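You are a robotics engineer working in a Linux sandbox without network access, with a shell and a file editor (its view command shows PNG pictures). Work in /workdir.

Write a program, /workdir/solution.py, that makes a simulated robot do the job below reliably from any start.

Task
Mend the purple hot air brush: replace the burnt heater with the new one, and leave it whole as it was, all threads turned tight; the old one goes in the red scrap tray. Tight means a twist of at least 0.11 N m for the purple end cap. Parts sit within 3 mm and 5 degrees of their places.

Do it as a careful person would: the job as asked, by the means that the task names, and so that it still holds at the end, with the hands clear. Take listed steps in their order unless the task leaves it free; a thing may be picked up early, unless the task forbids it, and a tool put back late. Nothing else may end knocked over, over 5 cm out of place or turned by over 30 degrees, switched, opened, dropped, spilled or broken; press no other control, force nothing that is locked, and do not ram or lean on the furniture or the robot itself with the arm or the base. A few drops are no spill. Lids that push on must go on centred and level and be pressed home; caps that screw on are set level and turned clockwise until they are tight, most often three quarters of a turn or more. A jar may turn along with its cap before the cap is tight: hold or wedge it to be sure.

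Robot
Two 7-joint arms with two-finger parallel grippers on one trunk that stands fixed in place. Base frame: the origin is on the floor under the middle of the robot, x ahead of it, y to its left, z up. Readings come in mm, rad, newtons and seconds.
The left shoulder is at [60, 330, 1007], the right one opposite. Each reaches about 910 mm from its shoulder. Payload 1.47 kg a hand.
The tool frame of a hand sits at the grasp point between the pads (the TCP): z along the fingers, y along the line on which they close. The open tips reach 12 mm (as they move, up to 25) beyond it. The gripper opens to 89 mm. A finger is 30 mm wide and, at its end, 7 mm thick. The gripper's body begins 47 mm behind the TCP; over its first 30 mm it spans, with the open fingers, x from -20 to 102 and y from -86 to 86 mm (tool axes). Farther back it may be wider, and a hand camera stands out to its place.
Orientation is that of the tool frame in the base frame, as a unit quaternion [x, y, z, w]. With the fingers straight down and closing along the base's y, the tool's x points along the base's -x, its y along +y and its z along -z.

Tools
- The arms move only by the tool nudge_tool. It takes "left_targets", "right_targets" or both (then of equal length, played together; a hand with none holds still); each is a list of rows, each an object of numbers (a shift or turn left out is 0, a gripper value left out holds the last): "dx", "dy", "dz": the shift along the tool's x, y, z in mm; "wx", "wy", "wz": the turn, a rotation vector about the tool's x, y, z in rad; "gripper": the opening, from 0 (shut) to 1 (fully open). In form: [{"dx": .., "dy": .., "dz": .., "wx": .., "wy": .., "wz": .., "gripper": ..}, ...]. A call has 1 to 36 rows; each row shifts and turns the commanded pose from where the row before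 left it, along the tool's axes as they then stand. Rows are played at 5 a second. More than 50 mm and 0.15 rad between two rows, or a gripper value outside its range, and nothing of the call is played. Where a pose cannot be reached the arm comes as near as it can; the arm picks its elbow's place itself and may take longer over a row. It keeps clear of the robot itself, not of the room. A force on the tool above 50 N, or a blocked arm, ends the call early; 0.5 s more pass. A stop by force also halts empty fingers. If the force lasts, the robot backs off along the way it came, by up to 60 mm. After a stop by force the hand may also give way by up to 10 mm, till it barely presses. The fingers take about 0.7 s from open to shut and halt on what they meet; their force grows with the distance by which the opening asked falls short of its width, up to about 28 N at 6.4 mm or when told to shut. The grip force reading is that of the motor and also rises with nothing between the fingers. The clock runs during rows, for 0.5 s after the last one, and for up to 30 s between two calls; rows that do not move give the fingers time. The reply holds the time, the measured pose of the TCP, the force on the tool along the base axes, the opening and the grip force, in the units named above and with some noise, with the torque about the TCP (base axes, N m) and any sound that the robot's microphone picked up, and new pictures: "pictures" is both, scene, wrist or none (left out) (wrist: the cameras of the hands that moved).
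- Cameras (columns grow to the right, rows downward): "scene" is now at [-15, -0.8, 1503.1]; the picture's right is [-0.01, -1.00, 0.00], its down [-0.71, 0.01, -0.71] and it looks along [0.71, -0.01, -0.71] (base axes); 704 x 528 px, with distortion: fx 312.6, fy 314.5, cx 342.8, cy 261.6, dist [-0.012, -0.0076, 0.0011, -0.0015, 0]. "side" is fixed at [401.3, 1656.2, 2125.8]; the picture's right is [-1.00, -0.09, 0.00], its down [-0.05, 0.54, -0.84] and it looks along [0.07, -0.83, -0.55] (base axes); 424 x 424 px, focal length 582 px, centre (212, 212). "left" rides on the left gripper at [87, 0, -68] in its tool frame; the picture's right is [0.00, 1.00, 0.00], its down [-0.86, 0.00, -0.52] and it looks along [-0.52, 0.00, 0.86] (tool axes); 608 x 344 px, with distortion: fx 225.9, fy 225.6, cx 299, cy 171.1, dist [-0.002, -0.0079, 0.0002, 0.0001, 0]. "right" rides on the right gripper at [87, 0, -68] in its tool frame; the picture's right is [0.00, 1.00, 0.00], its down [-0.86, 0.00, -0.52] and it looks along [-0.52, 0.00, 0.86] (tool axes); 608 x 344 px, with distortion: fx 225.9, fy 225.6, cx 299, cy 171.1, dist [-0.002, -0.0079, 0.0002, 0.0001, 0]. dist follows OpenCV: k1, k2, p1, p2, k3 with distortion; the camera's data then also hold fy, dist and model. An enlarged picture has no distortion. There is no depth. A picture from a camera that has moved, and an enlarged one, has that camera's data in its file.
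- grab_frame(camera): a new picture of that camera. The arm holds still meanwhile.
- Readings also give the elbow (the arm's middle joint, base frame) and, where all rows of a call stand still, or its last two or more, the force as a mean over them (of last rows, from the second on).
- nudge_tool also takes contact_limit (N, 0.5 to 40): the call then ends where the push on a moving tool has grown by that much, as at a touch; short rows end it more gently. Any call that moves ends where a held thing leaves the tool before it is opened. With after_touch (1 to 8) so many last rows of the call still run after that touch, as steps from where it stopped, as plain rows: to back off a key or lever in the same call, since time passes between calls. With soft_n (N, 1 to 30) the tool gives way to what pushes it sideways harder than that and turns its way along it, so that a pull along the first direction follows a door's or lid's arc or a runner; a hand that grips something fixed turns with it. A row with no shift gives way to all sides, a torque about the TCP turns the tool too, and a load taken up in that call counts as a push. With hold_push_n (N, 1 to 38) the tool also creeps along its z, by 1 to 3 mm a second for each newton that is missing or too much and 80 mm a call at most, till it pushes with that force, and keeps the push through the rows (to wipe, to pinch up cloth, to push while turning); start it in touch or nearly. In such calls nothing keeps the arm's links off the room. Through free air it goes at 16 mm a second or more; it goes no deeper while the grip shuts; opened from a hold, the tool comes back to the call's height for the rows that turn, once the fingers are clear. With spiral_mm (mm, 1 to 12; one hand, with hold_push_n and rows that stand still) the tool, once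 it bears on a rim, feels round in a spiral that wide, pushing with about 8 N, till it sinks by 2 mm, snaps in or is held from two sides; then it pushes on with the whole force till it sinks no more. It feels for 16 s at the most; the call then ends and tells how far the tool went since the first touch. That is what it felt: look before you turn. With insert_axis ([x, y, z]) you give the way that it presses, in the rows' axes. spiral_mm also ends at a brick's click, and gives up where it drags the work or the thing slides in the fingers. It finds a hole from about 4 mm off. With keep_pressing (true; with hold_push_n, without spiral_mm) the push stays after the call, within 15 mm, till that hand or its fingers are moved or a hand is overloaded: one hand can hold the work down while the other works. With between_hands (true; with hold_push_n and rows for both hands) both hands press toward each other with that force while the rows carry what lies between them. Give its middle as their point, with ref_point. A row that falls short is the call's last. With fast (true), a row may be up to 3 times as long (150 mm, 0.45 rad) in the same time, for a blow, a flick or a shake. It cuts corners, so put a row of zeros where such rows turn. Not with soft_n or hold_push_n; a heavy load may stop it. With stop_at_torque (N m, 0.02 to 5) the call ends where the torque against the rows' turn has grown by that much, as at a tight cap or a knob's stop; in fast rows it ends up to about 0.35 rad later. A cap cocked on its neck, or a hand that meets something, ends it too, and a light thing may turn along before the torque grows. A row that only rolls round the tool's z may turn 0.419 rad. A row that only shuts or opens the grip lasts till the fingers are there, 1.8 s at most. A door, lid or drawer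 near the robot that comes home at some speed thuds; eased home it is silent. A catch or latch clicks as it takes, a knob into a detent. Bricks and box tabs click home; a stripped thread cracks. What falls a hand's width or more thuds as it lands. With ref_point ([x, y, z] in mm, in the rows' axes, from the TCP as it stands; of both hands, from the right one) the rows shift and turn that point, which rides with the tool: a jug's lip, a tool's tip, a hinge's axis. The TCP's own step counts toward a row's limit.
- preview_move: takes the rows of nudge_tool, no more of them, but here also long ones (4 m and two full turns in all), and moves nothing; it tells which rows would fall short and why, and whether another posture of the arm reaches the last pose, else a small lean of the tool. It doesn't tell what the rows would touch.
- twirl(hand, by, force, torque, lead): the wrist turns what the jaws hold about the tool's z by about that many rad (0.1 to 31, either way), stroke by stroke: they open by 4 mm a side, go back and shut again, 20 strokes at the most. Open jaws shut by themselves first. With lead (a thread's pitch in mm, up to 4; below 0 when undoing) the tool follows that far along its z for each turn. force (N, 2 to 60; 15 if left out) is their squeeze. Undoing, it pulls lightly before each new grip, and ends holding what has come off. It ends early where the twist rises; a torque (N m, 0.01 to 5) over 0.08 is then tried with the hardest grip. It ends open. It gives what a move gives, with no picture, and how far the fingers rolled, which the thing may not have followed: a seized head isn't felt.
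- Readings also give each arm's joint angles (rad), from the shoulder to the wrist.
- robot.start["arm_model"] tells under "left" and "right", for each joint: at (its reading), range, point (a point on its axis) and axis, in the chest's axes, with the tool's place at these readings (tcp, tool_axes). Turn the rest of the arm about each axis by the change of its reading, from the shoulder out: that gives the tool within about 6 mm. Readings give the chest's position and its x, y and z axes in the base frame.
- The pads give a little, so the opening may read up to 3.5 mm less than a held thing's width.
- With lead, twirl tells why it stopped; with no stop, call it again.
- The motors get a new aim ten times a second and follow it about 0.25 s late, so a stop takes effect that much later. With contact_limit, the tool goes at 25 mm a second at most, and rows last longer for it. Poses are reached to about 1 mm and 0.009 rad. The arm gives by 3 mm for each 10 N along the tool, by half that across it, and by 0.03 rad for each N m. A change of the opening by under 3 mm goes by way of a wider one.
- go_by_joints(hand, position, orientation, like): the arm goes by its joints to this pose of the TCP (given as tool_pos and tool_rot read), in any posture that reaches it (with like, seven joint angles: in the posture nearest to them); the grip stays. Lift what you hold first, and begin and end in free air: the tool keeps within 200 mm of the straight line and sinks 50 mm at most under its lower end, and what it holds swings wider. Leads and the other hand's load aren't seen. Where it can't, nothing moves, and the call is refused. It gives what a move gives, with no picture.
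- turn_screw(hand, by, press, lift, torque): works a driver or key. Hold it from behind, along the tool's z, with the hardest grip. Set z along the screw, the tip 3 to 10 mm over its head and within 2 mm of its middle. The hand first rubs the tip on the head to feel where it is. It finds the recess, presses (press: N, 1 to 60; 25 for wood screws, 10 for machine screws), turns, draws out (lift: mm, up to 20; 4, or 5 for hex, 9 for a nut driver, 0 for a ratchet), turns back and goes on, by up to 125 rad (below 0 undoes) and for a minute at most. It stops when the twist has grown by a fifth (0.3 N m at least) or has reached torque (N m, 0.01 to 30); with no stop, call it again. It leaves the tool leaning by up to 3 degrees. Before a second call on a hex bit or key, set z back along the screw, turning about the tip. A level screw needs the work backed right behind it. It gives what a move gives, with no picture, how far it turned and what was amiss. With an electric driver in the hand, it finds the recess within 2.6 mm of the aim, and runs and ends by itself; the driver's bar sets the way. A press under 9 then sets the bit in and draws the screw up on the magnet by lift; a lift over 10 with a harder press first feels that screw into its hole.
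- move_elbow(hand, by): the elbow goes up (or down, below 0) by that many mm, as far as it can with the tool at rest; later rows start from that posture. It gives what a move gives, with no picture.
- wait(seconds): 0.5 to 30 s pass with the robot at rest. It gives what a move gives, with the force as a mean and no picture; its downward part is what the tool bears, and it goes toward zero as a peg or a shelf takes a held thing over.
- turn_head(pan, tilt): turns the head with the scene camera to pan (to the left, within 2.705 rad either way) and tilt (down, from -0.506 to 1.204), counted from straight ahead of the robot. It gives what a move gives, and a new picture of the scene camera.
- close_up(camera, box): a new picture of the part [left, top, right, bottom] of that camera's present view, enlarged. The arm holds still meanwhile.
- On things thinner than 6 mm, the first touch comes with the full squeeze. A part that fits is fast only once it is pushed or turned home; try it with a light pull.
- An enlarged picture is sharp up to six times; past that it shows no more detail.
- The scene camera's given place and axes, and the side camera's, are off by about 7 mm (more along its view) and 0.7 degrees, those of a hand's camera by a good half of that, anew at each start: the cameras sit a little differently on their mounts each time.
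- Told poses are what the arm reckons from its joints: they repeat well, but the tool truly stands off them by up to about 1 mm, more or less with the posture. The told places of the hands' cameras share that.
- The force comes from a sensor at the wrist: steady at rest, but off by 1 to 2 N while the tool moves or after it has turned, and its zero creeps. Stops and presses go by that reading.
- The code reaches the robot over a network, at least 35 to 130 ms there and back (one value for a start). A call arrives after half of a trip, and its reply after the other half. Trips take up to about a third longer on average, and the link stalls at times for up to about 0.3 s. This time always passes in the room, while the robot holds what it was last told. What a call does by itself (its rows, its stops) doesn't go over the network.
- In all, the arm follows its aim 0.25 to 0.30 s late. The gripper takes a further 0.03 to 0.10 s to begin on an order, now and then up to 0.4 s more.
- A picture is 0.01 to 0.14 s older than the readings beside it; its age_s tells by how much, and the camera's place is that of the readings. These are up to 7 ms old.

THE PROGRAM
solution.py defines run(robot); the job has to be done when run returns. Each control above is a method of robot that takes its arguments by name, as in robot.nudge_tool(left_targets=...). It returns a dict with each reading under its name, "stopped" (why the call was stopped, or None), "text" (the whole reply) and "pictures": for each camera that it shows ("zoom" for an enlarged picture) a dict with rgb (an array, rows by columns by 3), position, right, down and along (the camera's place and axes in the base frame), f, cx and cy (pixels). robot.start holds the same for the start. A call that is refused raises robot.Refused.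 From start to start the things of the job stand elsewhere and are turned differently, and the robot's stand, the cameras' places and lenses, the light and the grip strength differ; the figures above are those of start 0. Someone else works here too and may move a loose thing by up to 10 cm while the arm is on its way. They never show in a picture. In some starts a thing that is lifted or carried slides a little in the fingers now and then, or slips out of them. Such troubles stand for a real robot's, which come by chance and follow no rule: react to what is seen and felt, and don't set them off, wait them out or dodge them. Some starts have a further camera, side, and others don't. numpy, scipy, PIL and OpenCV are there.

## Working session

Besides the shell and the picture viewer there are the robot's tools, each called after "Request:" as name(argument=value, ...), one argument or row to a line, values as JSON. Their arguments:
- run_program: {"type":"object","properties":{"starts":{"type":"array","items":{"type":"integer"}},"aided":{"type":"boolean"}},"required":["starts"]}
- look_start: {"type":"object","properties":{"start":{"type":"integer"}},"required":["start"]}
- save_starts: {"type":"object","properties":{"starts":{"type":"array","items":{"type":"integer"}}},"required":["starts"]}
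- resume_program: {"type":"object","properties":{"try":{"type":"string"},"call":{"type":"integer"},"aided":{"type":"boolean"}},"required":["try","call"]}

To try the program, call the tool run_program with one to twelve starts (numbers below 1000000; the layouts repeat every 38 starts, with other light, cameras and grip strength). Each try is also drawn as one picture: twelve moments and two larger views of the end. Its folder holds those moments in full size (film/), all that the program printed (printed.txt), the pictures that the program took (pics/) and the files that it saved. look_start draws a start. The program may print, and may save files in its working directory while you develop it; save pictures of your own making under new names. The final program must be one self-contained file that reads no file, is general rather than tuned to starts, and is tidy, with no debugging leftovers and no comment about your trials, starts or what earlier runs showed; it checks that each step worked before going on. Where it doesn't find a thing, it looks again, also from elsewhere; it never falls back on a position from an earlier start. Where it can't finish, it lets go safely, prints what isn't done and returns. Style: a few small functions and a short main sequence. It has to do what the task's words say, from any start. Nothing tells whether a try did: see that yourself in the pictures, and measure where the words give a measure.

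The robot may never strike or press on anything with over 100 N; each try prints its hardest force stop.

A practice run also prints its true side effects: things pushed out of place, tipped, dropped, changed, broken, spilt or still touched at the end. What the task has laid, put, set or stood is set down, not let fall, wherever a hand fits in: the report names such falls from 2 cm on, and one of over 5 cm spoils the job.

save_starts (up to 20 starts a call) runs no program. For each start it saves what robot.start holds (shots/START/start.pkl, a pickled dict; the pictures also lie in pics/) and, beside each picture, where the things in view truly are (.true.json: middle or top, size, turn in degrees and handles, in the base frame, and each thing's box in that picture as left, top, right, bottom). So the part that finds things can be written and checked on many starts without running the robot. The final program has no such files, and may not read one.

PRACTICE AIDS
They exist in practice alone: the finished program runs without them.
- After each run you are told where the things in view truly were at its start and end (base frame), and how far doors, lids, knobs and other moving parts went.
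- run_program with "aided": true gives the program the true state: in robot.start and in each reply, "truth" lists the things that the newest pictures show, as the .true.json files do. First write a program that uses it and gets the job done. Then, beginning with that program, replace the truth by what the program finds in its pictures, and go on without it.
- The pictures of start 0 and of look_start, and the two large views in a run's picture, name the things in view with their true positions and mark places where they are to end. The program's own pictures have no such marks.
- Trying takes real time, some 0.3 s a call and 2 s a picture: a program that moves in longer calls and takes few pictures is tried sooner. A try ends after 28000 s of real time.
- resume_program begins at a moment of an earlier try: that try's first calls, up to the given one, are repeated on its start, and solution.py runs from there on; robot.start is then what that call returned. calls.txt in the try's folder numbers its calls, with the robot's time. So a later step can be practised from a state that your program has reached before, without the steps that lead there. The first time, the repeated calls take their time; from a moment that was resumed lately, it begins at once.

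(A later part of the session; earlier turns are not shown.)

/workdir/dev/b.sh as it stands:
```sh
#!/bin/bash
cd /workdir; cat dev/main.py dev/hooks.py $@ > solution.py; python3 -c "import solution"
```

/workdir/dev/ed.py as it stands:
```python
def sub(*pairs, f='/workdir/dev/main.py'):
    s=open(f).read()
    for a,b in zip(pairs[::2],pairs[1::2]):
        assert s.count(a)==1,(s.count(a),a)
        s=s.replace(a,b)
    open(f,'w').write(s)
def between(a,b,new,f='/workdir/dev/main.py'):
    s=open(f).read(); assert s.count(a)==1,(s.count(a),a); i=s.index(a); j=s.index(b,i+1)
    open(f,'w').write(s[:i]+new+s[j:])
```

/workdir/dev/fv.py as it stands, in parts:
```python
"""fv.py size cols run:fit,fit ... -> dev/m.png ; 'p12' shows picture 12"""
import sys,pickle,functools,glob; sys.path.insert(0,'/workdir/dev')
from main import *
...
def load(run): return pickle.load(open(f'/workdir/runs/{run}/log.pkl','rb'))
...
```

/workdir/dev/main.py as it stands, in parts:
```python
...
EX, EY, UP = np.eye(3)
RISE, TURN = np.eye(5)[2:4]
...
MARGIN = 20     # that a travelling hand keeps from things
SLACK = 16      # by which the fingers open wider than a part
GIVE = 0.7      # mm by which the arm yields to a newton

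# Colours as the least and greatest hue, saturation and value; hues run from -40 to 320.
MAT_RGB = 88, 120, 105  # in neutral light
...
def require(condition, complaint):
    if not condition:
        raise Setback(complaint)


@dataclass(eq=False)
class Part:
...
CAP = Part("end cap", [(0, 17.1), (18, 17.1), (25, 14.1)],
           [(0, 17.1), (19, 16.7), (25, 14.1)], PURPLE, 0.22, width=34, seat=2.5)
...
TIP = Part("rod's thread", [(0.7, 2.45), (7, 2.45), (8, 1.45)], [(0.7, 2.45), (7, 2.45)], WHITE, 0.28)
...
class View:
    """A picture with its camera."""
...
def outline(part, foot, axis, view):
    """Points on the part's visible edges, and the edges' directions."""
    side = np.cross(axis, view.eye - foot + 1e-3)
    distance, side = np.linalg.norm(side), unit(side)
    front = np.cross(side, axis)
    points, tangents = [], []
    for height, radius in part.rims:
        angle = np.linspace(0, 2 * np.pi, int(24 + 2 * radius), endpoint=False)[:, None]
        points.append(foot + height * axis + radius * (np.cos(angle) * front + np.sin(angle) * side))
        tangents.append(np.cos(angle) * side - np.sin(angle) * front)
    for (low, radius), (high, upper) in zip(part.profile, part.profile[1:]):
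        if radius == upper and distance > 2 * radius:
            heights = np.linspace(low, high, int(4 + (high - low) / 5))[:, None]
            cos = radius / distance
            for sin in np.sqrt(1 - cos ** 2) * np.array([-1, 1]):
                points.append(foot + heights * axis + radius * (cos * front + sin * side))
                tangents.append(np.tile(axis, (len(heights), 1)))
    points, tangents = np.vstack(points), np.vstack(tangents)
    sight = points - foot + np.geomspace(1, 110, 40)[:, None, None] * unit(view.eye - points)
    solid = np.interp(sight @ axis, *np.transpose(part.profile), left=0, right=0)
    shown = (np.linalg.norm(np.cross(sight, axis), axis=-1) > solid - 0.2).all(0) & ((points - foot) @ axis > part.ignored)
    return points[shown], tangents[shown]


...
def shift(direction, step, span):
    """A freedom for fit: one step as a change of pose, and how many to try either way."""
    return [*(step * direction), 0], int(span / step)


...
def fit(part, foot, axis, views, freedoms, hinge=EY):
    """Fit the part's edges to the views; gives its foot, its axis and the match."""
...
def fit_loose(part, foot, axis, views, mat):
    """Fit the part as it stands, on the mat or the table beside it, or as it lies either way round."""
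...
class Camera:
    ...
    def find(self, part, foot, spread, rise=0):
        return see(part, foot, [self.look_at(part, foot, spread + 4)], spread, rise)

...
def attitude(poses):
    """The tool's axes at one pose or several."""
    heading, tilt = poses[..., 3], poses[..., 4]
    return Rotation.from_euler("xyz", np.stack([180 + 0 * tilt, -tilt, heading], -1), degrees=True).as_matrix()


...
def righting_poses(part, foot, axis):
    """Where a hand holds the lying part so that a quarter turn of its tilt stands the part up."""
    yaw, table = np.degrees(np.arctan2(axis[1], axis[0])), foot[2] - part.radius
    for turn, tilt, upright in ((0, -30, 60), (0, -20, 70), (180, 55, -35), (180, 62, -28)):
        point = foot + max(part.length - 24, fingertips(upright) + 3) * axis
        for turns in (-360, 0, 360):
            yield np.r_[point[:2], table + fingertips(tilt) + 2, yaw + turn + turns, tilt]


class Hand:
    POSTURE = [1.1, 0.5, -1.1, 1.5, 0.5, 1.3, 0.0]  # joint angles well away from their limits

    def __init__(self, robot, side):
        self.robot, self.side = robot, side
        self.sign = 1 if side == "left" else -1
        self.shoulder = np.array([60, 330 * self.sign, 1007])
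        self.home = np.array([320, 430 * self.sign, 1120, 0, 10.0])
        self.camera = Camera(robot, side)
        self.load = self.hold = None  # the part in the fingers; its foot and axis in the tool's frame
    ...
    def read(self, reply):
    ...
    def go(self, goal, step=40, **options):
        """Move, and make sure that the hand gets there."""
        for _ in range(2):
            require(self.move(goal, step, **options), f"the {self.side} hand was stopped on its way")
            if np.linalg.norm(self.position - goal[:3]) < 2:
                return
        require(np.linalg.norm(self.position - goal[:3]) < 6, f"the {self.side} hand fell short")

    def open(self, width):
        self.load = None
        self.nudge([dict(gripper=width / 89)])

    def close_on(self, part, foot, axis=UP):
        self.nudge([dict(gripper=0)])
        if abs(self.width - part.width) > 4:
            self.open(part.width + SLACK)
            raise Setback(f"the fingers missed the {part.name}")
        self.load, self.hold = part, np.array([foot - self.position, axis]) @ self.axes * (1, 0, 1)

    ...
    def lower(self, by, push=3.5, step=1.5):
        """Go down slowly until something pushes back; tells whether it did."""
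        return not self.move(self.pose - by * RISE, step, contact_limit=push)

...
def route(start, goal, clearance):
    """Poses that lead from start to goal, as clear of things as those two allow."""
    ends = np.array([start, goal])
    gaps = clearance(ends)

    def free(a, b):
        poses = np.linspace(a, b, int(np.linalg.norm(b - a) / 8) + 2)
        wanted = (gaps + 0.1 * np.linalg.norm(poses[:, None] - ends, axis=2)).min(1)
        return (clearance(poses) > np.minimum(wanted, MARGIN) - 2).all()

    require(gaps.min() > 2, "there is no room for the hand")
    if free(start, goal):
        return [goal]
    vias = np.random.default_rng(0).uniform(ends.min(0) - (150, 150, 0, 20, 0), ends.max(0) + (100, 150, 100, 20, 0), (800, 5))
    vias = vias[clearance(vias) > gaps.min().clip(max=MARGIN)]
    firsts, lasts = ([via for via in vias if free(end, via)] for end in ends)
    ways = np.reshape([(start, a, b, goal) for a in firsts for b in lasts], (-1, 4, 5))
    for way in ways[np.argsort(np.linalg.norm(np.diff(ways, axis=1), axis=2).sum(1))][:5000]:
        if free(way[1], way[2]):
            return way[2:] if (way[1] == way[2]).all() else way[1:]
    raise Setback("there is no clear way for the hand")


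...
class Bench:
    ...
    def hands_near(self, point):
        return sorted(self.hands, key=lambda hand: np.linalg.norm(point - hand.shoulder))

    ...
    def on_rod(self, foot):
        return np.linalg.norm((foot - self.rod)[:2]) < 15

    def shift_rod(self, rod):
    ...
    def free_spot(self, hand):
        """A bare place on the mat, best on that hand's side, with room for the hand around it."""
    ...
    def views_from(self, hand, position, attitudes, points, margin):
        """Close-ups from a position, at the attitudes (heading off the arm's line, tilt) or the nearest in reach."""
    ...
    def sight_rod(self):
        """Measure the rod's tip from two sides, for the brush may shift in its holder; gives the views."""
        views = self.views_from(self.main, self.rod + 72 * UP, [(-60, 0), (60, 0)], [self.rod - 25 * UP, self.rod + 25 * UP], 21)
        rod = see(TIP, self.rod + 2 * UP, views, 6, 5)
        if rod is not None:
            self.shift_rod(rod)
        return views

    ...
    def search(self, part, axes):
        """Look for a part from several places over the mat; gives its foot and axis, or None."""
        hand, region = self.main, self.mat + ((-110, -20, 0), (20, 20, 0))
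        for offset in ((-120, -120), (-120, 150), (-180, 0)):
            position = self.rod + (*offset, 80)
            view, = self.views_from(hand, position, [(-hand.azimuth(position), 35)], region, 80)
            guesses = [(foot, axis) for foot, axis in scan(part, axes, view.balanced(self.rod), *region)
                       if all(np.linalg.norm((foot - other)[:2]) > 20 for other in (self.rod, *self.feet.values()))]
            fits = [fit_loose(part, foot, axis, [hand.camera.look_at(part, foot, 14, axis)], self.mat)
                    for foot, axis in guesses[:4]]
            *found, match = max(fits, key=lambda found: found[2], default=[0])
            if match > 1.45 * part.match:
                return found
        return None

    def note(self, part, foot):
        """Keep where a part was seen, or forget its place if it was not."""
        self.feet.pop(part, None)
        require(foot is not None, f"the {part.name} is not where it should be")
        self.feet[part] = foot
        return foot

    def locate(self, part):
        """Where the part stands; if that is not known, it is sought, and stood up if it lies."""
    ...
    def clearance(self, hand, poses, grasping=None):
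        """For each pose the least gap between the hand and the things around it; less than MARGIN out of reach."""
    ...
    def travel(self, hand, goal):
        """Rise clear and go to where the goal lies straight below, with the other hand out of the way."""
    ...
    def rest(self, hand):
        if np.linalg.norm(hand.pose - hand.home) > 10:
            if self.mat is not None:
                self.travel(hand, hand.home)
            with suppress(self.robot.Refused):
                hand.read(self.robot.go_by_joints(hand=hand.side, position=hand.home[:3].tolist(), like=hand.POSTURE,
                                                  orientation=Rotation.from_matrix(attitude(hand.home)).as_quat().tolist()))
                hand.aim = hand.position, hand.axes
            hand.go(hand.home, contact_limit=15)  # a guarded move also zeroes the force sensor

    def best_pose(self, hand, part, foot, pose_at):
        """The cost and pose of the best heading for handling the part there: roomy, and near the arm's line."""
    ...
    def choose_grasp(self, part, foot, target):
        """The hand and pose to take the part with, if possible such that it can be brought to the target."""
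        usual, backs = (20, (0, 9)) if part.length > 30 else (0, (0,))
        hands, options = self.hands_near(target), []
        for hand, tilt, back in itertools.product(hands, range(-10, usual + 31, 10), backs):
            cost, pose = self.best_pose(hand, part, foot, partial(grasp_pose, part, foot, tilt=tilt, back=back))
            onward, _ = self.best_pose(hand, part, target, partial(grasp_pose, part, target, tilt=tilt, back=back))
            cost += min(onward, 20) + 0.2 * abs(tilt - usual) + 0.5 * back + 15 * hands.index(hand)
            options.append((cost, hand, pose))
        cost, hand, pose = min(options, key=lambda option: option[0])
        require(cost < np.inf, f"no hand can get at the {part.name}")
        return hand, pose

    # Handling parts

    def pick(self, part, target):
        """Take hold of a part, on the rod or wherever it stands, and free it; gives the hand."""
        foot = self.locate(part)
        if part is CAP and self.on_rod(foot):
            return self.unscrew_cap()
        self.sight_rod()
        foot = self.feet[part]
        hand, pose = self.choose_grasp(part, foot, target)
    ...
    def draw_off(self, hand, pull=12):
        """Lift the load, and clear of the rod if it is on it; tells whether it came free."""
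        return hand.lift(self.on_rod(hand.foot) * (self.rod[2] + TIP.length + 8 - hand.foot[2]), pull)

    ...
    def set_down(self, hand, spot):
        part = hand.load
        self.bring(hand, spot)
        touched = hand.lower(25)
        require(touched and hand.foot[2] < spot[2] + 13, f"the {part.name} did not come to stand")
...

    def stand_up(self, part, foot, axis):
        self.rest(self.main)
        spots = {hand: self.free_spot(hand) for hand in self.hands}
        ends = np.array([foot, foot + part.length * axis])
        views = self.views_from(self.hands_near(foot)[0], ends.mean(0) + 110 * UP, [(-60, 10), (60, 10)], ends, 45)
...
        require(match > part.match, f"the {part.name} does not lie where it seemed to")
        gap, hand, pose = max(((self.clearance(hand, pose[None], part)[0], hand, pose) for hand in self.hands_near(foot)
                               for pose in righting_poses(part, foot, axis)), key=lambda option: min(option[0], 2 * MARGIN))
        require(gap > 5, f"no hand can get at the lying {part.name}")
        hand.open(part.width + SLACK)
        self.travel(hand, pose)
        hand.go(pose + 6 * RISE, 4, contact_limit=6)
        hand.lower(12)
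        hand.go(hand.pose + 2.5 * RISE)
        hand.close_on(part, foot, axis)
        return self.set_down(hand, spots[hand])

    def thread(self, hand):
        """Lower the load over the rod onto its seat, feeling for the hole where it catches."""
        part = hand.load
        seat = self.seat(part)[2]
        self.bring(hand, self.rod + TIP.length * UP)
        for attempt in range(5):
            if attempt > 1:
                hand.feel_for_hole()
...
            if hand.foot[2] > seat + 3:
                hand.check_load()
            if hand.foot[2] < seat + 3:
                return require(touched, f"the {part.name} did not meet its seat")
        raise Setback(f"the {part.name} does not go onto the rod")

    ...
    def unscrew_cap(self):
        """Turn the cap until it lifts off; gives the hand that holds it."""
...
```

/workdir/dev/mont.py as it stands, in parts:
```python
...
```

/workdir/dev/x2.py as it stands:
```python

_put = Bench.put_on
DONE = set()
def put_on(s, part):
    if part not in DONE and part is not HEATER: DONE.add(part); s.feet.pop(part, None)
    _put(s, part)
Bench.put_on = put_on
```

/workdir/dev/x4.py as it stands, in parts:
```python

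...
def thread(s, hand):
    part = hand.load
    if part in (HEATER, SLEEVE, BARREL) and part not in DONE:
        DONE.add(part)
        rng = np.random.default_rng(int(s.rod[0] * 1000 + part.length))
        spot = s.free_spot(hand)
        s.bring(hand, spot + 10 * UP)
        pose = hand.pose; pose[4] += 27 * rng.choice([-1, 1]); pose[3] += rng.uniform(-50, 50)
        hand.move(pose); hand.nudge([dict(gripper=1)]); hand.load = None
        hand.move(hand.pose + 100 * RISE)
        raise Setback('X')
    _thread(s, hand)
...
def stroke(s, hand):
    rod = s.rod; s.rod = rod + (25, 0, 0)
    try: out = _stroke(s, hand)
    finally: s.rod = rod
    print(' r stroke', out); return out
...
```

```bash
cd /workdir; cat > dev/e8.py <<'EOF'
import sys; sys.path.insert(0,'/workdir/dev')
from ed import *
sub('''    gaps = clearance(ends)

''','''    gaps = clearance(ends)
    slopes = 0.1 - gaps.clip(max=0) / 100  # at which the wanted gap grows away from the ends

''',
'''(gaps + 0.1 * np.linalg.norm(poses[:, None] - ends, axis=2))''','''(gaps + slopes * np.linalg.norm(poses[:, None] - ends, axis=2))''',
'''require(gaps.min() > 2, "there''','''require(gaps[1] > 2, "there''',
'''gaps.min().clip(max=MARGIN)]''','''gaps.min().clip(2, MARGIN)]''',
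'''        return np.linalg.norm((foot - self.rod)[:2]) < 15
''','''        return np.linalg.norm((foot - self.rod)[..., :2], axis=-1).min() < 20
''',
'''                       if all(np.linalg.norm((foot - other)[:2]) > 20 for other in (self.rod, *self.feet.values()))]
''','''                       if not self.on_rod(np.linspace(view.eye, foot))  # hidden by the brush
                       and all(np.linalg.norm(foot - other) > 20 for other in self.feet.values())]
''',
'''views, 6, 5)''','''views, 12, 5)''',
'''            with suppress(self.robot.Refused):
                hand.read(self.robot.go_by_joints(hand=hand.side, position=hand.home[:3].tolist(), like=hand.POSTURE,
                                                  orientation=Rotation.from_matrix(attitude(hand.home)).as_quat().tolist()))
                hand.aim = hand.position, hand.axes
''','''            if not hand.unwind(hand.home):
                hand.unwind(hand.home + (180, 0, 0, 0, 55))  # a flipped wrist turns back where it is straight
''',
'''    def open(self, width):''','''    def unwind(self, pose):
        """Go to the pose in a posture that is far from the joints' limits; tells whether the arm could."""
        try:
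            self.read(self.robot.go_by_joints(hand=self.side, position=pose[:3].tolist(), like=self.POSTURE,
                                              orientation=Rotation.from_matrix(attitude(pose)).as_quat().tolist()))
        except self.robot.Refused:
            return False
        self.aim = self.position, self.axes
        return True

    def open(self, width):''',
'''  # joint angles well away from their limits''','''  # joint angles in rad''',
'''    """Where a hand holds the lying part so that a quarter turn of its tilt stands the part up."""''',
'''    """Where a hand can hold the lying part, each with the tilt at which the part is then upright."""''',
'''yaw + turn + turns, tilt]
''','''yaw + turn + turns, tilt], upright
''')
between('    def stand_up(','    def thread(','''    def stand_up(self, part, foot, axis):
        """Take a lying part and set it down upright; gives its foot."""
        self.rest(self.main)
        spots = [self.free_spot(hand) for hand in self.hands]
        ends = np.array([foot, foot + part.length * axis])
        views = self.views_from(self.hands_near(foot)[0], ends.mean(0) + 110 * UP, [(-60, 10), (60, 10)], ends, 45)
        foot, axis, match = fit_loose(part, foot, axis, views, self.mat)
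        require(match > SURE * part.match, f"the {part.name} does not lie where it seemed to")
        hand, pose, spot = self.choose_righting(part, foot, axis, spots)
        hand.open(part.width + SLACK)
        self.travel(hand, pose)
        hand.go(pose + 6 * RISE, 4, contact_limit=6)
        hand.lower(12)
        hand.go(hand.pose + 2.5 * RISE)
        hand.close_on(part, foot, axis)
        return self.set_down(hand, spot)

''')
sub('''    # Handling parts
''','''    def choose_righting(self, part, foot, axis, spots):
        """The hand and pose to take the lying part with, and a spot where that grip can stand it up."""
        options = []
        for hand, (pose, upright), spot in itertools.product(self.hands, righting_poses(part, foot, axis), spots):
            gap = self.clearance(hand, pose[None], part)[0]
            cost, _ = self.best_pose(hand, part, spot, partial(grasp_pose, part, spot - 20 * UP, tilt=upright))
            options.append((cost + 0.1 * upright - min(gap, MARGIN) if gap > 5 else np.inf, hand, pose, spot))
        return cheapest(options, f"no hand can get at the lying {part.name}")

    # Handling parts
''','''        cost, hand, pose = min(options, key=lambda option: option[0])
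        require(cost < np.inf, f"no hand can get at the {part.name}")
        return hand, pose
''','''        return cheapest(options, f"no hand can get at the {part.name}")
''','''@dataclass(eq=False)''','''def cheapest(options, complaint):
    """What follows the least cost among tuples that begin with one."""
    cost, *choice = min(options, key=lambda option: option[0])
    require(cost < np.inf, complaint)
    return choice


@dataclass(eq=False)''','match > 1.45 * part.match','match > SURE * part.match',
'''GIVE = 0.7      # mm by which the arm yields to a newton
''','''GIVE = 0.7      # mm by which the arm yields to a newton
SURE = 1.5      # how much better than usual a part must match where its place was not known
''')
EOF
python3 dev/e8.py; cat dev/fv.py | head -30
cat > dev/t15.py <<'EOF'
import sys,glob; sys.path.insert(0,'/workdir/dev')
from main import *
import pickle
from multiprocessing import Pool
np.set_printoptions(precision=1,suppress=True)
def one(d):
    L=pickle.load(open(glob.glob(d+'/**/log.pkl',recursive=True)[0],'rb')); out=[]; rng=np.random.default_rng(1)
    for f in L['fits']:
        if not f['part'].startswith('rod'): continue
        vs=[]
        for i,(e,a) in zip(f['ids'],f['cams']):
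            p=dict(L['pics'][i]); p['rgb']=cv2.imdecode(p['rgb'],1); v=View(p,np.zeros(6)); v.eye,v.axes=e,a; vs.append(v)
        g=fit(TIP,f['foot']+np.r_[rng.uniform(-7,7,2),0],UP,vs,[shift(EX,1,12),shift(EY,1,12),shift(UP,1,5)])
        out.append((f['out'][2],g[2],np.linalg.norm(g[0]-f['out'][0])))
    return out
if __name__=='__main__':
    r=np.array(sum(Pool(4).map(one,sorted(glob.glob('/workdir/runs/022_*'))),[]))
    pos=r[r[:,0]>.28]; print(len(pos),np.sort(pos[:,2])[-8:],np.sort(pos[:,1])[:5]*100,'neg',np.sort(r[r[:,0]<=.28,1])[-5:]*100)
EOF
time python3 dev/t15.py
```

```text
"""fv.py size cols run:fit,fit ... -> dev/m.png ; 'p12' shows picture 12"""
import sys,pickle,functools,glob; sys.path.insert(0,'/workdir/dev')
from main import *
from mont import mont
np.set_printoptions(precision=2,suppress=True,linewidth=200)
PARTS={p.name:p for p in list(globals().values()) if isinstance(p,Part)}
@functools.lru_cache(3)
def load(run): return pickle.load(open(f'/workdir/runs/{run}/log.pkl','rb'))
def pic(run,i): p=load(run)['pics'][i]; return dict(p,rgb=cv2.imdecode(p['rgb'],1))
def views(run,f):
    out=[]
    for i,(e,a) in zip(f['ids'],f['cams']):
        v=View(pic(run,i),np.zeros(6)); v.eye,v.axes=e,a; out.append(v)
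    return out
def draw(part,foot,axis,v,crop):
    im=v.rgb[:,:,::-1].copy(); px=v.project(outline(part,foot,axis,v)[0])
    c=(px.min(0)+px.max(0))/2; h=max(np.ptp(px,axis=0).max()/2*1.3,45); k=crop/2/h
    im=cv2.warpAffine(im,np.array([[k,0,crop/2-k*c[0]],[0,k,crop/2-k*c[1]]]),(crop,crop),flags=cv2.INTER_CUBIC); px=(px-c)*k+crop/2
    for p in px: cv2.circle(im,tuple(int(x*16) for x in p),10,(0,255,255),-1,cv2.LINE_AA,4)
    return im
if __name__=='__main__':
    size,cols=int(sys.argv[1]),int(sys.argv[2]); ims=[];L=[]
    for a in sys.argv[3:]:
        run,fs=a.split(':')
        for k in fs.split(','):
            if k[0]=='p':
                im=pic(run,int(k[1:]))['rgb'][:,:,::-1]; s=size/im.shape[1]; ims.append(cv2.resize(im,None,fx=s,fy=s,interpolation=cv2.INTER_AREA)); L.append(run[4:]+k); continue
            f=load(run)['fits'][int(k)]
            for v in views(run,f): ims.append(draw(PARTS[f['part']],*f['out'][:2],v,size)); L.append(f"{run[9:]} f{k} {f['out'][2]:.2f}")
    mont(ims,cols,'/workdir/dev/m.png',L)
158 [0.1 0.1 0.1 0.2 0.2 0.2 0.2 0.2] [36.6 39.2 39.7 41.1 41.2] neg [20.8 21.1 21.2 21.7 21.8]
real	0m11.615s
user	0m21.633s
sys	0m1.051s
```

```bash
cd /workdir; sed -i 's/^SURE = 1.5      #/SURE = 1.45     #/' dev/main.py; awk 'length>120{print FILENAME":"NR": "length}' dev/main.py; python3 -m pyflakes dev/main.py 2>&1 | head; sed -n '/^# The job/,$p' dev/main.py
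```

```text
dev/main.py:172: 123
dev/main.py:523: 127
dev/main.py:629: 129
dev/main.py:898: 123
python3.13: No module named pyflakes
# The job

class Bench:
    """What is known of the bench, and the steps of the repair."""

    def __init__(self, robot):
        self.robot = robot
        self.hands = [Hand(robot, "left"), Hand(robot, "right")]
        self.head = Camera(robot, "scene")
        self.rod = None     # the lower end of the rod's thread
        self.mat = None     # its least and greatest corner
        self.feet = {}      # of the parts whose place is known
        self.turn = 0       # the hands' preferred heading, off the arm's line

    def hands_near(self, point):
        return sorted(self.hands, key=lambda hand: np.linalg.norm(point - hand.shoulder))

    @property
    def main(self):
        """The hand that does the fine work on the brush."""
        return self.hands_near(self.rod)[0]

    def seat(self, part):
        return self.rod + part.seat * UP

    def on_rod(self, foot):
        return np.linalg.norm((foot - self.rod)[..., :2], axis=-1).min() < 20

    def shift_rod(self, rod):
        self.feet.update({part: foot + rod - self.rod for part, foot in self.feet.items() if self.on_rod(foot)})
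        self.rod = rod

    # Finding things

    def find_brush(self):
        """Look for a purple cap over a barrel that is not, a purple handle and the green mat."""
        cells = grid((380, -450), (900, 450), 3, 0)
        pan, tilt = self.robot.start["head pan, tilt"]
        for turn in (0, 0.4, -0.4):
            self.head.told = self.robot.turn_head(pan=pan + turn, tilt=tilt)["pictures"]["scene"]
            view = self.head.look([cells + MAT * UP, cells + (THREAD + 30) * UP], 0)
            purple, green = view.mask(PURPLE), view.mask(GREEN)
            probes = [(purple, y, THREAD + z) for y in (-9, 9) for z in (6, 14, 22, -130, -145)]
            probes += [(1 - purple, y, THREAD + z) for y, z in ((-28, 14), (28, 14), (0, 50), (0, -35), (0, -70))]
            probes += [(green, y, MAT) for y in (-70, -45, 45, 70)]
            score = np.mean([view.sample(mask, cells + (0, y, z)) for mask, y, z in probes], axis=0)
            guess = cells.reshape(-1, 3)[ndimage.gaussian_filter(score, 1.5).argmax()] + THREAD * UP
            cap = self.head.find(CAP, guess, 20) if score.max() > 0.7 else None
            if cap is not None:
                return cap
        raise Setback("the brush is not in sight")

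    def patch(self, colour, height):
        """Cells around the brush, and which of them the head sees in large patches of that colour."""
        cells = grid(self.rod - (170, 400, 0), self.rod + (270, 400, 0), 4, height)
        view = self.head.look(cells, 0).balanced(self.rod)
        labels, _ = ndimage.label(ndimage.binary_opening(view.sample(view.mask(colour), cells) > 0.5))
        sizes = np.bincount(labels[np.abs(cells[..., 1] - self.rod[1]) < 270], minlength=labels.max() + 1)
        return cells, (labels > 0) & (sizes[labels] > 200)

    def find_mat(self):
        cells, green = self.patch(GREEN, MAT)
        require(green.sum() > 3000, "the mat is not in sight")
        return np.array([cells[green].min(0), cells[green].max(0)])

    def find_tray(self):
        cells, red = self.patch(RED, (TRAY_FLOOR + TRAY_RIM) / 2)
        require(red.sum() > 400, "the scrap tray is not in sight")
        return np.r_[cv2.minEnclosingCircle(cells[red][:, :2].astype(np.float32))[0], TRAY_FLOOR]

    def free_spot(self, hand):
        """A bare place on the mat, best on that hand's side, with room for the hand around it."""
        cells, bare = self.patch(GREEN, MAT)
        room = [4 * ndimage.distance_transform_edt(bare), np.linalg.norm((cells - self.rod)[..., :2], axis=2) / 3]
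        room += [np.linalg.norm(cells - foot, axis=2) / 2 for foot in self.feet.values()]
        room += [np.abs(cells[..., 1] - corner[1]) / 1.4 for corner in self.mat]
        room.append(np.where(hand.sign * (cells[..., 1] - self.rod[1]) > 0, 44, 33))
        room = np.min(room, axis=0).ravel()
        best = (room - 0.03 * np.linalg.norm(cells - hand.shoulder, axis=2).ravel()).argmax()
        require(room[best] > 28, "there is no free place on the mat")
        return cells.reshape(-1, 3)[best]

    def views_from(self, hand, position, attitudes, points, margin):
        """Close-ups from a position, at the attitudes (heading off the arm's line, tilt) or the nearest in reach."""
        hand.open(80)
        poses = np.array([np.r_[position, hand.azimuth(position) + turn, tilt]
                          for turn in range(-90, 91, 10) for tilt in range(0, 61, 5)])
        cramped, views = 10 * np.maximum(MARGIN - self.clearance(hand, poses), 0), []
        for turn, tilt in attitudes:
            costs = cramped + np.abs(poses[:, 3:] - (hand.azimuth(position) + turn, tilt)) @ (1, 1.5)
            self.travel(hand, poses[costs.argmin()])
            views.append(hand.camera.look(points, margin))
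        return views

    def sight_rod(self):
        """Measure the rod's tip from two sides, for the brush may shift in its holder; gives the views."""
        views = self.views_from(self.main, self.rod + 72 * UP, [(-60, 0), (60, 0)], [self.rod - 25 * UP, self.rod + 25 * UP], 21)
        rod = see(TIP, self.rod + 2 * UP, views, 12, 5)
        if rod is not None:
            self.shift_rod(rod)
        return views

    def find_on_rod(self, part):
        views = self.sight_rod()
        return see(replace(part, ignored=part.length - 26, match=0.2), self.seat(part) + 6 * UP, views, 4, 10)

    def search(self, part, axes):
        """Look for a part from several places over the mat; gives its foot and axis, or None."""
        hand, region = self.main, self.mat + ((-110, -20, 0), (20, 20, 0))
        for offset in ((-120, -120), (-120, 150), (-180, 0)):
            position = self.rod + (*offset, 80)
            view, = self.views_from(hand, position, [(-hand.azimuth(position), 35)], region, 80)
            guesses = [(foot, axis) for foot, axis in scan(part, axes, view.balanced(self.rod), *region)
                       if not self.on_rod(np.linspace(view.eye, foot))  # hidden by the brush
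                       and all(np.linalg.norm(foot - other) > 20 for other in self.feet.values())]
            fits = [fit_loose(part, foot, axis, [hand.camera.look_at(part, foot, 14, axis)], self.mat)
                    for foot, axis in guesses[:4]]
            *found, match = max(fits, key=lambda found: found[2], default=[0])
            if match > SURE * part.match:
                return found
        return None

    def note(self, part, foot):
        """Keep where a part was seen, or forget its place if it was not."""
        self.feet.pop(part, None)
        require(foot is not None, f"the {part.name} is not where it should be")
        self.feet[part] = foot
        return foot

    def locate(self, part):
        """Where the part stands; if that is not known, it is sought, and stood up if it lies."""
        if part in self.feet:
            return self.feet[part]
        standing = self.search(part, [UP])
        foot = standing[0] if standing else self.find_on_rod(part)
        if foot is None:
            lying = self.search(part, [lying_axis(part, yaw) for yaw in range(0, 360, 8)])
            require(lying, f"the {part.name} is nowhere in sight")
            foot = self.stand_up(part, *lying)
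        return self.note(part, foot)

    # Getting about

    def clearance(self, hand, poses, grasping=None):
        """For each pose the least gap between the hand and the things around it; less than MARGIN out of reach."""
        centres, radii = hand.balls(poses, grasping.width + SLACK if grasping else hand.width)
        x, y, z = centres.transpose(2, 0, 1)
        posts = [(self.rod + 8 * UP, 3), (self.rod - 100 * UP, 22), (self.rod - 170 * UP, 30)]  # rod, handle, holder
        posts += [(foot + part.length * UP, part.width / 2) for part, foot in self.feet.items() if part is not grasping]
        aside, over = np.stack([(np.hypot(x - top[0], y - top[1]) - radius, z - top[2]) for top, radius in posts], 1)
        gaps = list(np.where((aside > 0) & (over > 0), np.hypot(aside, over), np.maximum(aside, over)))
        low, high = self.mat[0] - 35, self.mat[1] + 35  # a wall stands behind the mat, the leaflet to its right
        gaps += [high[0] - x, np.max([y - low[1], low[0] - x, z - MAT - 270], axis=0)]
        if not grasping:
            gaps.append(z - CRUISE + MARGIN)
        return np.minimum((np.min(gaps, axis=0) - radii).min(1), MARGIN + 2 * hand.spare_reach(poses))

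    def above(self, hand, pose):
        """The pose raised until the hand and its load are clear."""
        lifts = np.arange(0, 180, 3)
        gaps = self.clearance(hand, pose + np.outer(lifts, RISE))
        return pose + lifts[(np.minimum(gaps, MARGIN) - 0.1 * lifts).argmax()] * RISE

    def travel(self, hand, goal):
        """Rise clear and go to where the goal lies straight below, with the other hand out of the way."""
        if goal is not hand.home:
            self.rest(next(other for other in self.hands if other is not hand))
        start = self.above(hand, hand.pose)
        if start[2] > hand.pose[2]:
            hand.go(start, 15)
        for pose in route(start, self.above(hand, goal), lambda poses: self.clearance(hand, poses)):
            hand.go(pose)

    def rest(self, hand):
        if np.linalg.norm(hand.pose - hand.home) > 10:
            if self.mat is not None:
                self.travel(hand, hand.home)
            if not hand.unwind(hand.home):
                hand.unwind(hand.home + (180, 0, 0, 0, 55))  # a flipped wrist turns back where it is straight
            hand.go(hand.home, contact_limit=15)  # a guarded move also zeroes the force sensor

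    def best_pose(self, hand, part, foot, pose_at):
        """The cost and pose of the best heading for handling the part there: roomy, and near the arm's line."""
        turns = np.arange(-150, 151, 5)
        poses = np.array([pose_at(hand.azimuth(self.rod) + turn) for turn in turns])
        if self.on_rod(foot):
            gaps, clear = np.full(len(poses), MARGIN), self.rod[2] + TIP.length + MARGIN
        else:
            gaps, clear = self.clearance(hand, poses, part), CRUISE
        costs = 0.03 * np.abs(turns - self.turn) + 0.2 * np.maximum(15 - gaps, 0) ** 2
        spare = np.minimum(hand.spare_reach(poses), hand.spare_reach(poses + (clear + 4 - foot[2]) * RISE))
        costs[(gaps < 3) | (spare < 0)] = np.inf
        return costs.min(), poses[costs.argmin()]

    def choose_grasp(self, part, foot, target):
        """The hand and pose to take the part with, if possible such that it can be brought to the target."""
        usual, backs = (20, (0, 9)) if part.length > 30 else (0, (0,))
        hands, options = self.hands_near(target), []
        for hand, tilt, back in itertools.product(hands, range(-10, usual + 31, 10), backs):
            cost, pose = self.best_pose(hand, part, foot, partial(grasp_pose, part, foot, tilt=tilt, back=back))
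            onward, _ = self.best_pose(hand, part, target, partial(grasp_pose, part, target, tilt=tilt, back=back))
            cost += min(onward, 20) + 0.2 * abs(tilt - usual) + 0.5 * back + 15 * hands.index(hand)
            options.append((cost, hand, pose))
        return cheapest(options, f"no hand can get at the {part.name}")

    def choose_righting(self, part, foot, axis, spots):
        """The hand and pose to take the lying part with, and a spot where that grip can stand it up."""
        options = []
        for hand, (pose, upright), spot in itertools.product(self.hands, righting_poses(part, foot, axis), spots):
            gap = self.clearance(hand, pose[None], part)[0]
            cost, _ = self.best_pose(hand, part, spot, partial(grasp_pose, part, spot - 20 * UP, tilt=upright))
            options.append((cost + 0.1 * upright - min(gap, MARGIN) if gap > 5 else np.inf, hand, pose, spot))
        return cheapest(options, f"no hand can get at the lying {part.name}")

    # Handling parts

    def pick(self, part, target):
        """Take hold of a part, on the rod or wherever it stands, and free it; gives the hand."""
        foot = self.locate(part)
        if part is CAP and self.on_rod(foot):
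            return self.unscrew_cap()
        self.sight_rod()
        foot = self.feet[part]
        hand, pose = self.choose_grasp(part, foot, target)
        hand.open(part.width + SLACK)
        self.travel(hand, pose)
        for height in (hand.pose[2] - pose[2], 0):
            if not self.on_rod(foot):
                pose[:3] += self.note(part, hand.camera.find(part, foot, 8 if height else 5)) - foot
                foot = self.feet[part]
            if np.linalg.norm(pose[:2] - hand.position[:2]) > 1:
                hand.go(pose + height * RISE, contact_limit=6)
            if height:
                hand.go(pose, 4, contact_limit=6)
        hand.close_on(part, self.feet.pop(part))
        require(self.draw_off(hand), f"the {part.name} sticks")
        return hand

    def draw_off(self, hand, pull=12):
        """Lift the load, and clear of the rod if it is on it; tells whether it came free."""
        return hand.lift(self.on_rod(hand.foot) * (self.rod[2] + TIP.length + 8 - hand.foot[2]), pull)

    def bring(self, hand, foot):
        """Carry the load until it hangs upright a little over that place."""
        cost, pose = self.best_pose(hand, hand.load, foot, lambda heading: hand.placing(foot, heading))
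        require(cost < np.inf, f"the {hand.load.name} cannot be brought to its place in this grip")
        self.travel(hand, pose)
        height = hand.pose[2] - pose[2]
        hand.check_load()
        hand.go(hand.placing(foot + height * UP, pose[3]))
        hand.move(hand.placing(foot + 8 * UP, pose[3]), 4, contact_limit=5)

    def let_go(self, hand):
        part, foot = hand.load, hand.foot
        hand.open(part.width + SLACK)
        self.feet[part] = foot
        hand.go(self.above(hand, hand.pose), 15)

    def set_down(self, hand, spot):
        part = hand.load
        self.bring(hand, spot)
        touched = hand.lower(25)
        require(touched and hand.foot[2] < spot[2] + 13, f"the {part.name} did not come to stand")
        self.let_go(hand)
        return self.note(part, hand.camera.find(part, spot, 12))

    def stand_up(self, part, foot, axis):
        """Take a lying part and set it down upright; gives its foot."""
        self.rest(self.main)
        spots = [self.free_spot(hand) for hand in self.hands]
        ends = np.array([foot, foot + part.length * axis])
        views = self.views_from(self.hands_near(foot)[0], ends.mean(0) + 110 * UP, [(-60, 10), (60, 10)], ends, 45)
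        foot, axis, match = fit_loose(part, foot, axis, views, self.mat)
        require(match > SURE * part.match, f"the {part.name} does not lie where it seemed to")
        hand, pose, spot = self.choose_righting(part, foot, axis, spots)
        hand.open(part.width + SLACK)
        self.travel(hand, pose)
        hand.go(pose + 6 * RISE, 4, contact_limit=6)
        hand.lower(12)
        hand.go(hand.pose + 2.5 * RISE)
        hand.close_on(part, foot, axis)
        return self.set_down(hand, spot)

    def thread(self, hand):
        """Lower the load over the rod onto its seat, feeling for the hole where it catches."""
        part = hand.load
        seat = self.seat(part)[2]
        self.bring(hand, self.rod + TIP.length * UP)
        for attempt in range(5):
            if attempt > 1:
                hand.feel_for_hole()
            touched = hand.lower(hand.foot[2] - seat + (14 if attempt else 7), 8 if attempt else 4, 2)
            if hand.foot[2] > seat + 3:
                hand.check_load()
            if hand.foot[2] < seat + 3:
                return require(touched, f"the {part.name} did not meet its seat")
        raise Setback(f"the {part.name} does not go onto the rod")

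    def stroke(self, hand):
        """The tilt and the two headings between which the hand can turn the cap."""
        for tilt in (0, 10, 20, 30):
            headings = [heading for heading in hand.azimuth(self.rod) + np.arange(-135, 136, 15)
                        if hand.spare_reach(grasp_pose(CAP, self.rod + 12 * UP, heading, tilt)) > 0]
            if len(headings) > 6:
                return tilt, headings[0], headings[-1]
        raise Setback("the end cap is out of reach")

    def cap_grips(self, direction):
        """Grip the cap again and again; gives the poses to turn it to, anticlockwise for direction 1."""
        hand, foot = self.main, self.locate(CAP)
        tilt, *ends = self.stroke(hand)
        first, last = ends[::direction]
        hand.open(CAP.width + SLACK)
        self.travel(hand, grasp_pose(CAP, foot, np.mean(ends), tilt + 10))
        hand.go(grasp_pose(CAP, foot + 4 * UP, np.mean(ends), tilt), 4, contact_limit=6)
        for _ in range(int(7 * 360 / np.ptp(ends))):
            foot = np.r_[foot[:2], self.note(CAP, hand.camera.find(CAP, foot, 4, 3))[2]]
            hand.go(grasp_pose(CAP, foot + 2 * UP, first, tilt), fast=True)
            hand.close_on(CAP, foot)
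            yield hand.pose + (last - first) * (TURN + PITCH / 360 * RISE)
            hand.open(CAP.width + SLACK)
        raise Setback("the end cap turns without end")

    def unscrew_cap(self):
        """Turn the cap until it lifts off; gives the hand that holds it."""
        hand = self.main
        for pose in self.cap_grips(1):
            hand.move(pose, fast=True)
            if self.draw_off(hand, 6):
                del self.feet[CAP]
                return hand

    def tighten_cap(self):
        """Run the cap down, then turn it in small steps until the twist holds."""
        hand = self.main
        for strokes, pose in enumerate(self.cap_grips(-1)):
            hand.move(pose, hold_push_n=4, stop_at_torque=TIGHT / 2)
            twists = [0]
            while hand.pose[3] > pose[3] + 6 and min(twists[-2:]) < TIGHT:
                hand.move(hand.pose - 6 * TURN)
                twists.append(hand.twist)
            hand.open(CAP.width + SLACK)
            if twists[-1] - hand.twist > TIGHT:
                return require(strokes > 1, "the end cap jams at the start of its thread")

    # The steps

    def clear_hands(self):
        """Stand whatever a hand still holds on the mat, and take the hands away."""
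        for hand in self.hands:
            if hand.load and self.draw_off(hand, 6):
                self.set_down(hand, self.free_spot(hand))
            elif hand.load:
                self.let_go(hand)
            self.rest(hand)

    def survey(self):
        """Find the brush and the mat, and calibrate the cameras on the end cap."""
        self.rod = self.find_brush()
        self.mat = self.find_mat()
        self.feet = {part: self.seat(part) for part in (CAP, BARREL, DIFFUSER, SLEEVE, BURNT)}
        cap = see(CAP, self.rod, self.views_from(self.main, self.rod + 90 * UP, [(0, 35)], self.rod, 90), 66, 6)
        require(cap is not None, "the end cap is not where the head saw it")
        self.shift_rod(np.r_[cap[:2], THREAD])
        for hand, doubt in zip(self.hands_near(self.rod), (20, 0.7)):
            views = self.views_from(hand, self.rod + 72 * UP, [(0, 35), (-90, 0), (0, 0), (90, 0)], self.rod + 12 * UP, 36)
            cap = hand.camera.calibrate(views, self.rod, doubt)
            if hand is self.main:
                self.shift_rod(cap)
        self.rest(hand)
        self.head.calibrate([self.head.look_at(CAP, self.rod, 40)], self.rod, 0.3, 66)
        self.mat = self.find_mat()

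    def take_off(self, part):
        spot = self.free_spot(self.main)
        if self.on_rod(self.locate(part)):
            self.set_down(self.pick(part, spot), spot)

    def scrap(self, part):
        tray = self.find_tray()
        if np.linalg.norm(self.locate(part) - tray) > 40:
            self.set_down(self.pick(part, tray), tray)
            self.clear_hands()
            require(np.linalg.norm(self.locate(part) - self.find_tray()) < 40, f"the {part.name} is not in the tray")

    def put_on(self, part):
        hand = self.pick(part, self.seat(part))
        self.thread(hand)
        if part is HEATER:
            hand.press_home()
        self.let_go(hand)
        foot = self.note(part, self.find_on_rod(part))
        require(np.linalg.norm(foot - self.seat(part)) < 4, f"the {part.name} is not on its seat")
        if part is CAP:
            self.tighten_cap()

    def give_up(self):
        """Put what the hands hold down where they are, and raise them."""
        for hand in self.hands:
            with suppress(Setback, self.robot.Refused):
                if hand.load:
                    hand.lower(hand.foot[2] - TABLE)
                    self.let_go(hand)

    def persist(self, step, *parts):
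        """Try a step until it works, each time with empty hands and from other sides; tells whether it did."""
        for self.turn in (0, 0, 0, 60, -60, 0, 90, -90):
            try:
                self.clear_hands()
                step(*parts)
                return True
            except (Setback, self.robot.Refused) as reason:
                print(f"Setback: {reason}.")
        return False


def describe(step, *parts):
    return " ".join([step.__name__.replace("_", " "), *(f"the {part.name}" for part in parts)])


def run(robot):
    bench = Bench(robot)
    steps = [(bench.survey,), (bench.locate, HEATER),
             *((bench.take_off, part) for part in (CAP, BARREL, DIFFUSER, SLEEVE)),
             (bench.scrap, BURNT),
             *((bench.put_on, part) for part in (HEATER, SLEEVE, DIFFUSER, BARREL, CAP))]
    while steps and bench.persist(*steps[0]):
        steps.pop(0)
    if not bench.persist(bench.clear_hands):
        steps.append((bench.clear_hands,))
        bench.give_up()
    print("Not done: " + "; ".join(describe(*step) for step in steps) + "." if steps else "The brush is mended.")
```

```bash
cd /workdir; cat > dev/e9.py <<'EOF'
import sys; sys.path.insert(0,'/workdir/dev')
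from ed import *
sub('''    shown = (np.linalg.norm(np.cross(sight, axis), axis=-1) > solid - 0.2).all(0) & ((points - foot) @ axis > part.ignored)
''','''    shown = (np.linalg.norm(np.cross(sight, axis), axis=-1) > solid - 0.2).all(0)
    shown &= (points - foot) @ axis > part.ignored
''','''    vias = np.random.default_rng(0).uniform(ends.min(0) - (150, 150, 0, 20, 0), ends.max(0) + (100, 150, 100, 20, 0), (800, 5))
''','''    low, high = ends.min(0) - (150, 150, 0, 20, 0), ends.max(0) + (100, 150, 100, 20, 0)
    vias = np.random.default_rng(0).uniform(low, high, (800, 5))
''','''        """Measure the rod's tip from two sides, for the brush may shift in its holder; gives the views."""
        views = self.views_from(self.main, self.rod + 72 * UP, [(-60, 0), (60, 0)], [self.rod - 25 * UP, self.rod + 25 * UP], 21)
''','''        """Measure the rod's tip, unless the cap hides it, for the brush shifts in its holder; gives the views."""
        ends = self.rod - 25 * UP, self.rod + 25 * UP
        views = self.views_from(self.main, self.rod + 72 * UP, [(-60, 0), (60, 0)], ends, 21)
''','''        for hand, doubt in zip(self.hands_near(self.rod), (20, 0.7)):
            views = self.views_from(hand, self.rod + 72 * UP, [(0, 35), (-90, 0), (0, 0), (90, 0)], self.rod + 12 * UP, 36)
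''','''        attitudes = (0, 35), (-90, 0), (0, 0), (90, 0)
        for hand, doubt in zip(self.hands_near(self.rod), (20, 0.7)):
            views = self.views_from(hand, self.rod + 72 * UP, attitudes, self.rod + 12 * UP, 36)
''','''    def on_rod(self, foot):
        return np.linalg.norm((foot - self.rod)''','''    def on_rod(self, points):
        return np.linalg.norm((points - self.rod)''')
between('    def pick(self','    def draw_off','''    def pick(self, part, target):
        """Take hold of a part, on the rod or wherever it stands, and free it; gives the hand."""
        threaded = self.on_rod(self.locate(part))
        if threaded and part is CAP:
            return self.unscrew_cap()
        self.sight_rod()
        hand, pose = self.choose_grasp(part, self.feet[part], target)
        hand.open(part.width + SLACK)
        self.travel(hand, pose)
        height = hand.pose[2] - pose[2]
        if not threaded:
            pose = self.centre(hand, part, pose + height * RISE, 10) - height * RISE
        hand.go(pose, 4, contact_limit=6)
        if not threaded:
            self.centre(hand, part, pose, 5)
        hand.close_on(part, self.feet.pop(part))
        require(self.draw_off(hand), f"the {part.name} sticks")
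        return hand

    def centre(self, hand, part, pose, spread):
        """Look at a loose part again, for it may have been moved, and shift the hand to match; gives its pose."""
        foot = self.feet[part]
        offset = self.note(part, hand.camera.find(part, foot, spread)) - foot
        pose = pose + np.r_[offset, 0, 0]
        if np.linalg.norm(pose[:2] - hand.position[:2]) > 1:
            hand.go(pose, contact_limit=6)
        return pose

''')
EOF
python3 dev/e9.py; sed -i 's/part in (HEATER, SLEEVE, BARREL) and/part in (HEATER,) and/' dev/x4.py
python3 - <<'EOF'
s=open('/workdir/dev/x4.py').read()
s=s.replace("spot = s.free_spot(hand)","spot = s.free_spot(s.hands[1])")
open('/workdir/dev/x4.py','w').write(s)
s=open('/workdir/dev/x2.py').read().replace('DONE','DONE2')
open('/workdir/dev/x2.py','w').write(s)
EOF
sed -i 's/rod + (25, 0, 0)/rod + (30, 0, 0)/' dev/x4.py; dev/b.sh dev/x4.py dev/x2.py; grep -h "r stroke" runs/025_start16[357]/printed.txt
```

```text
 r stroke (0, np.float64(-147.49006213948945), np.float64(122.50993786051055))
 r stroke (10, np.float64(-80.75920001074816), np.float64(39.24079998925184))
 r stroke (0, np.float64(-151.67656821350965), np.float64(118.32343178649036))
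```

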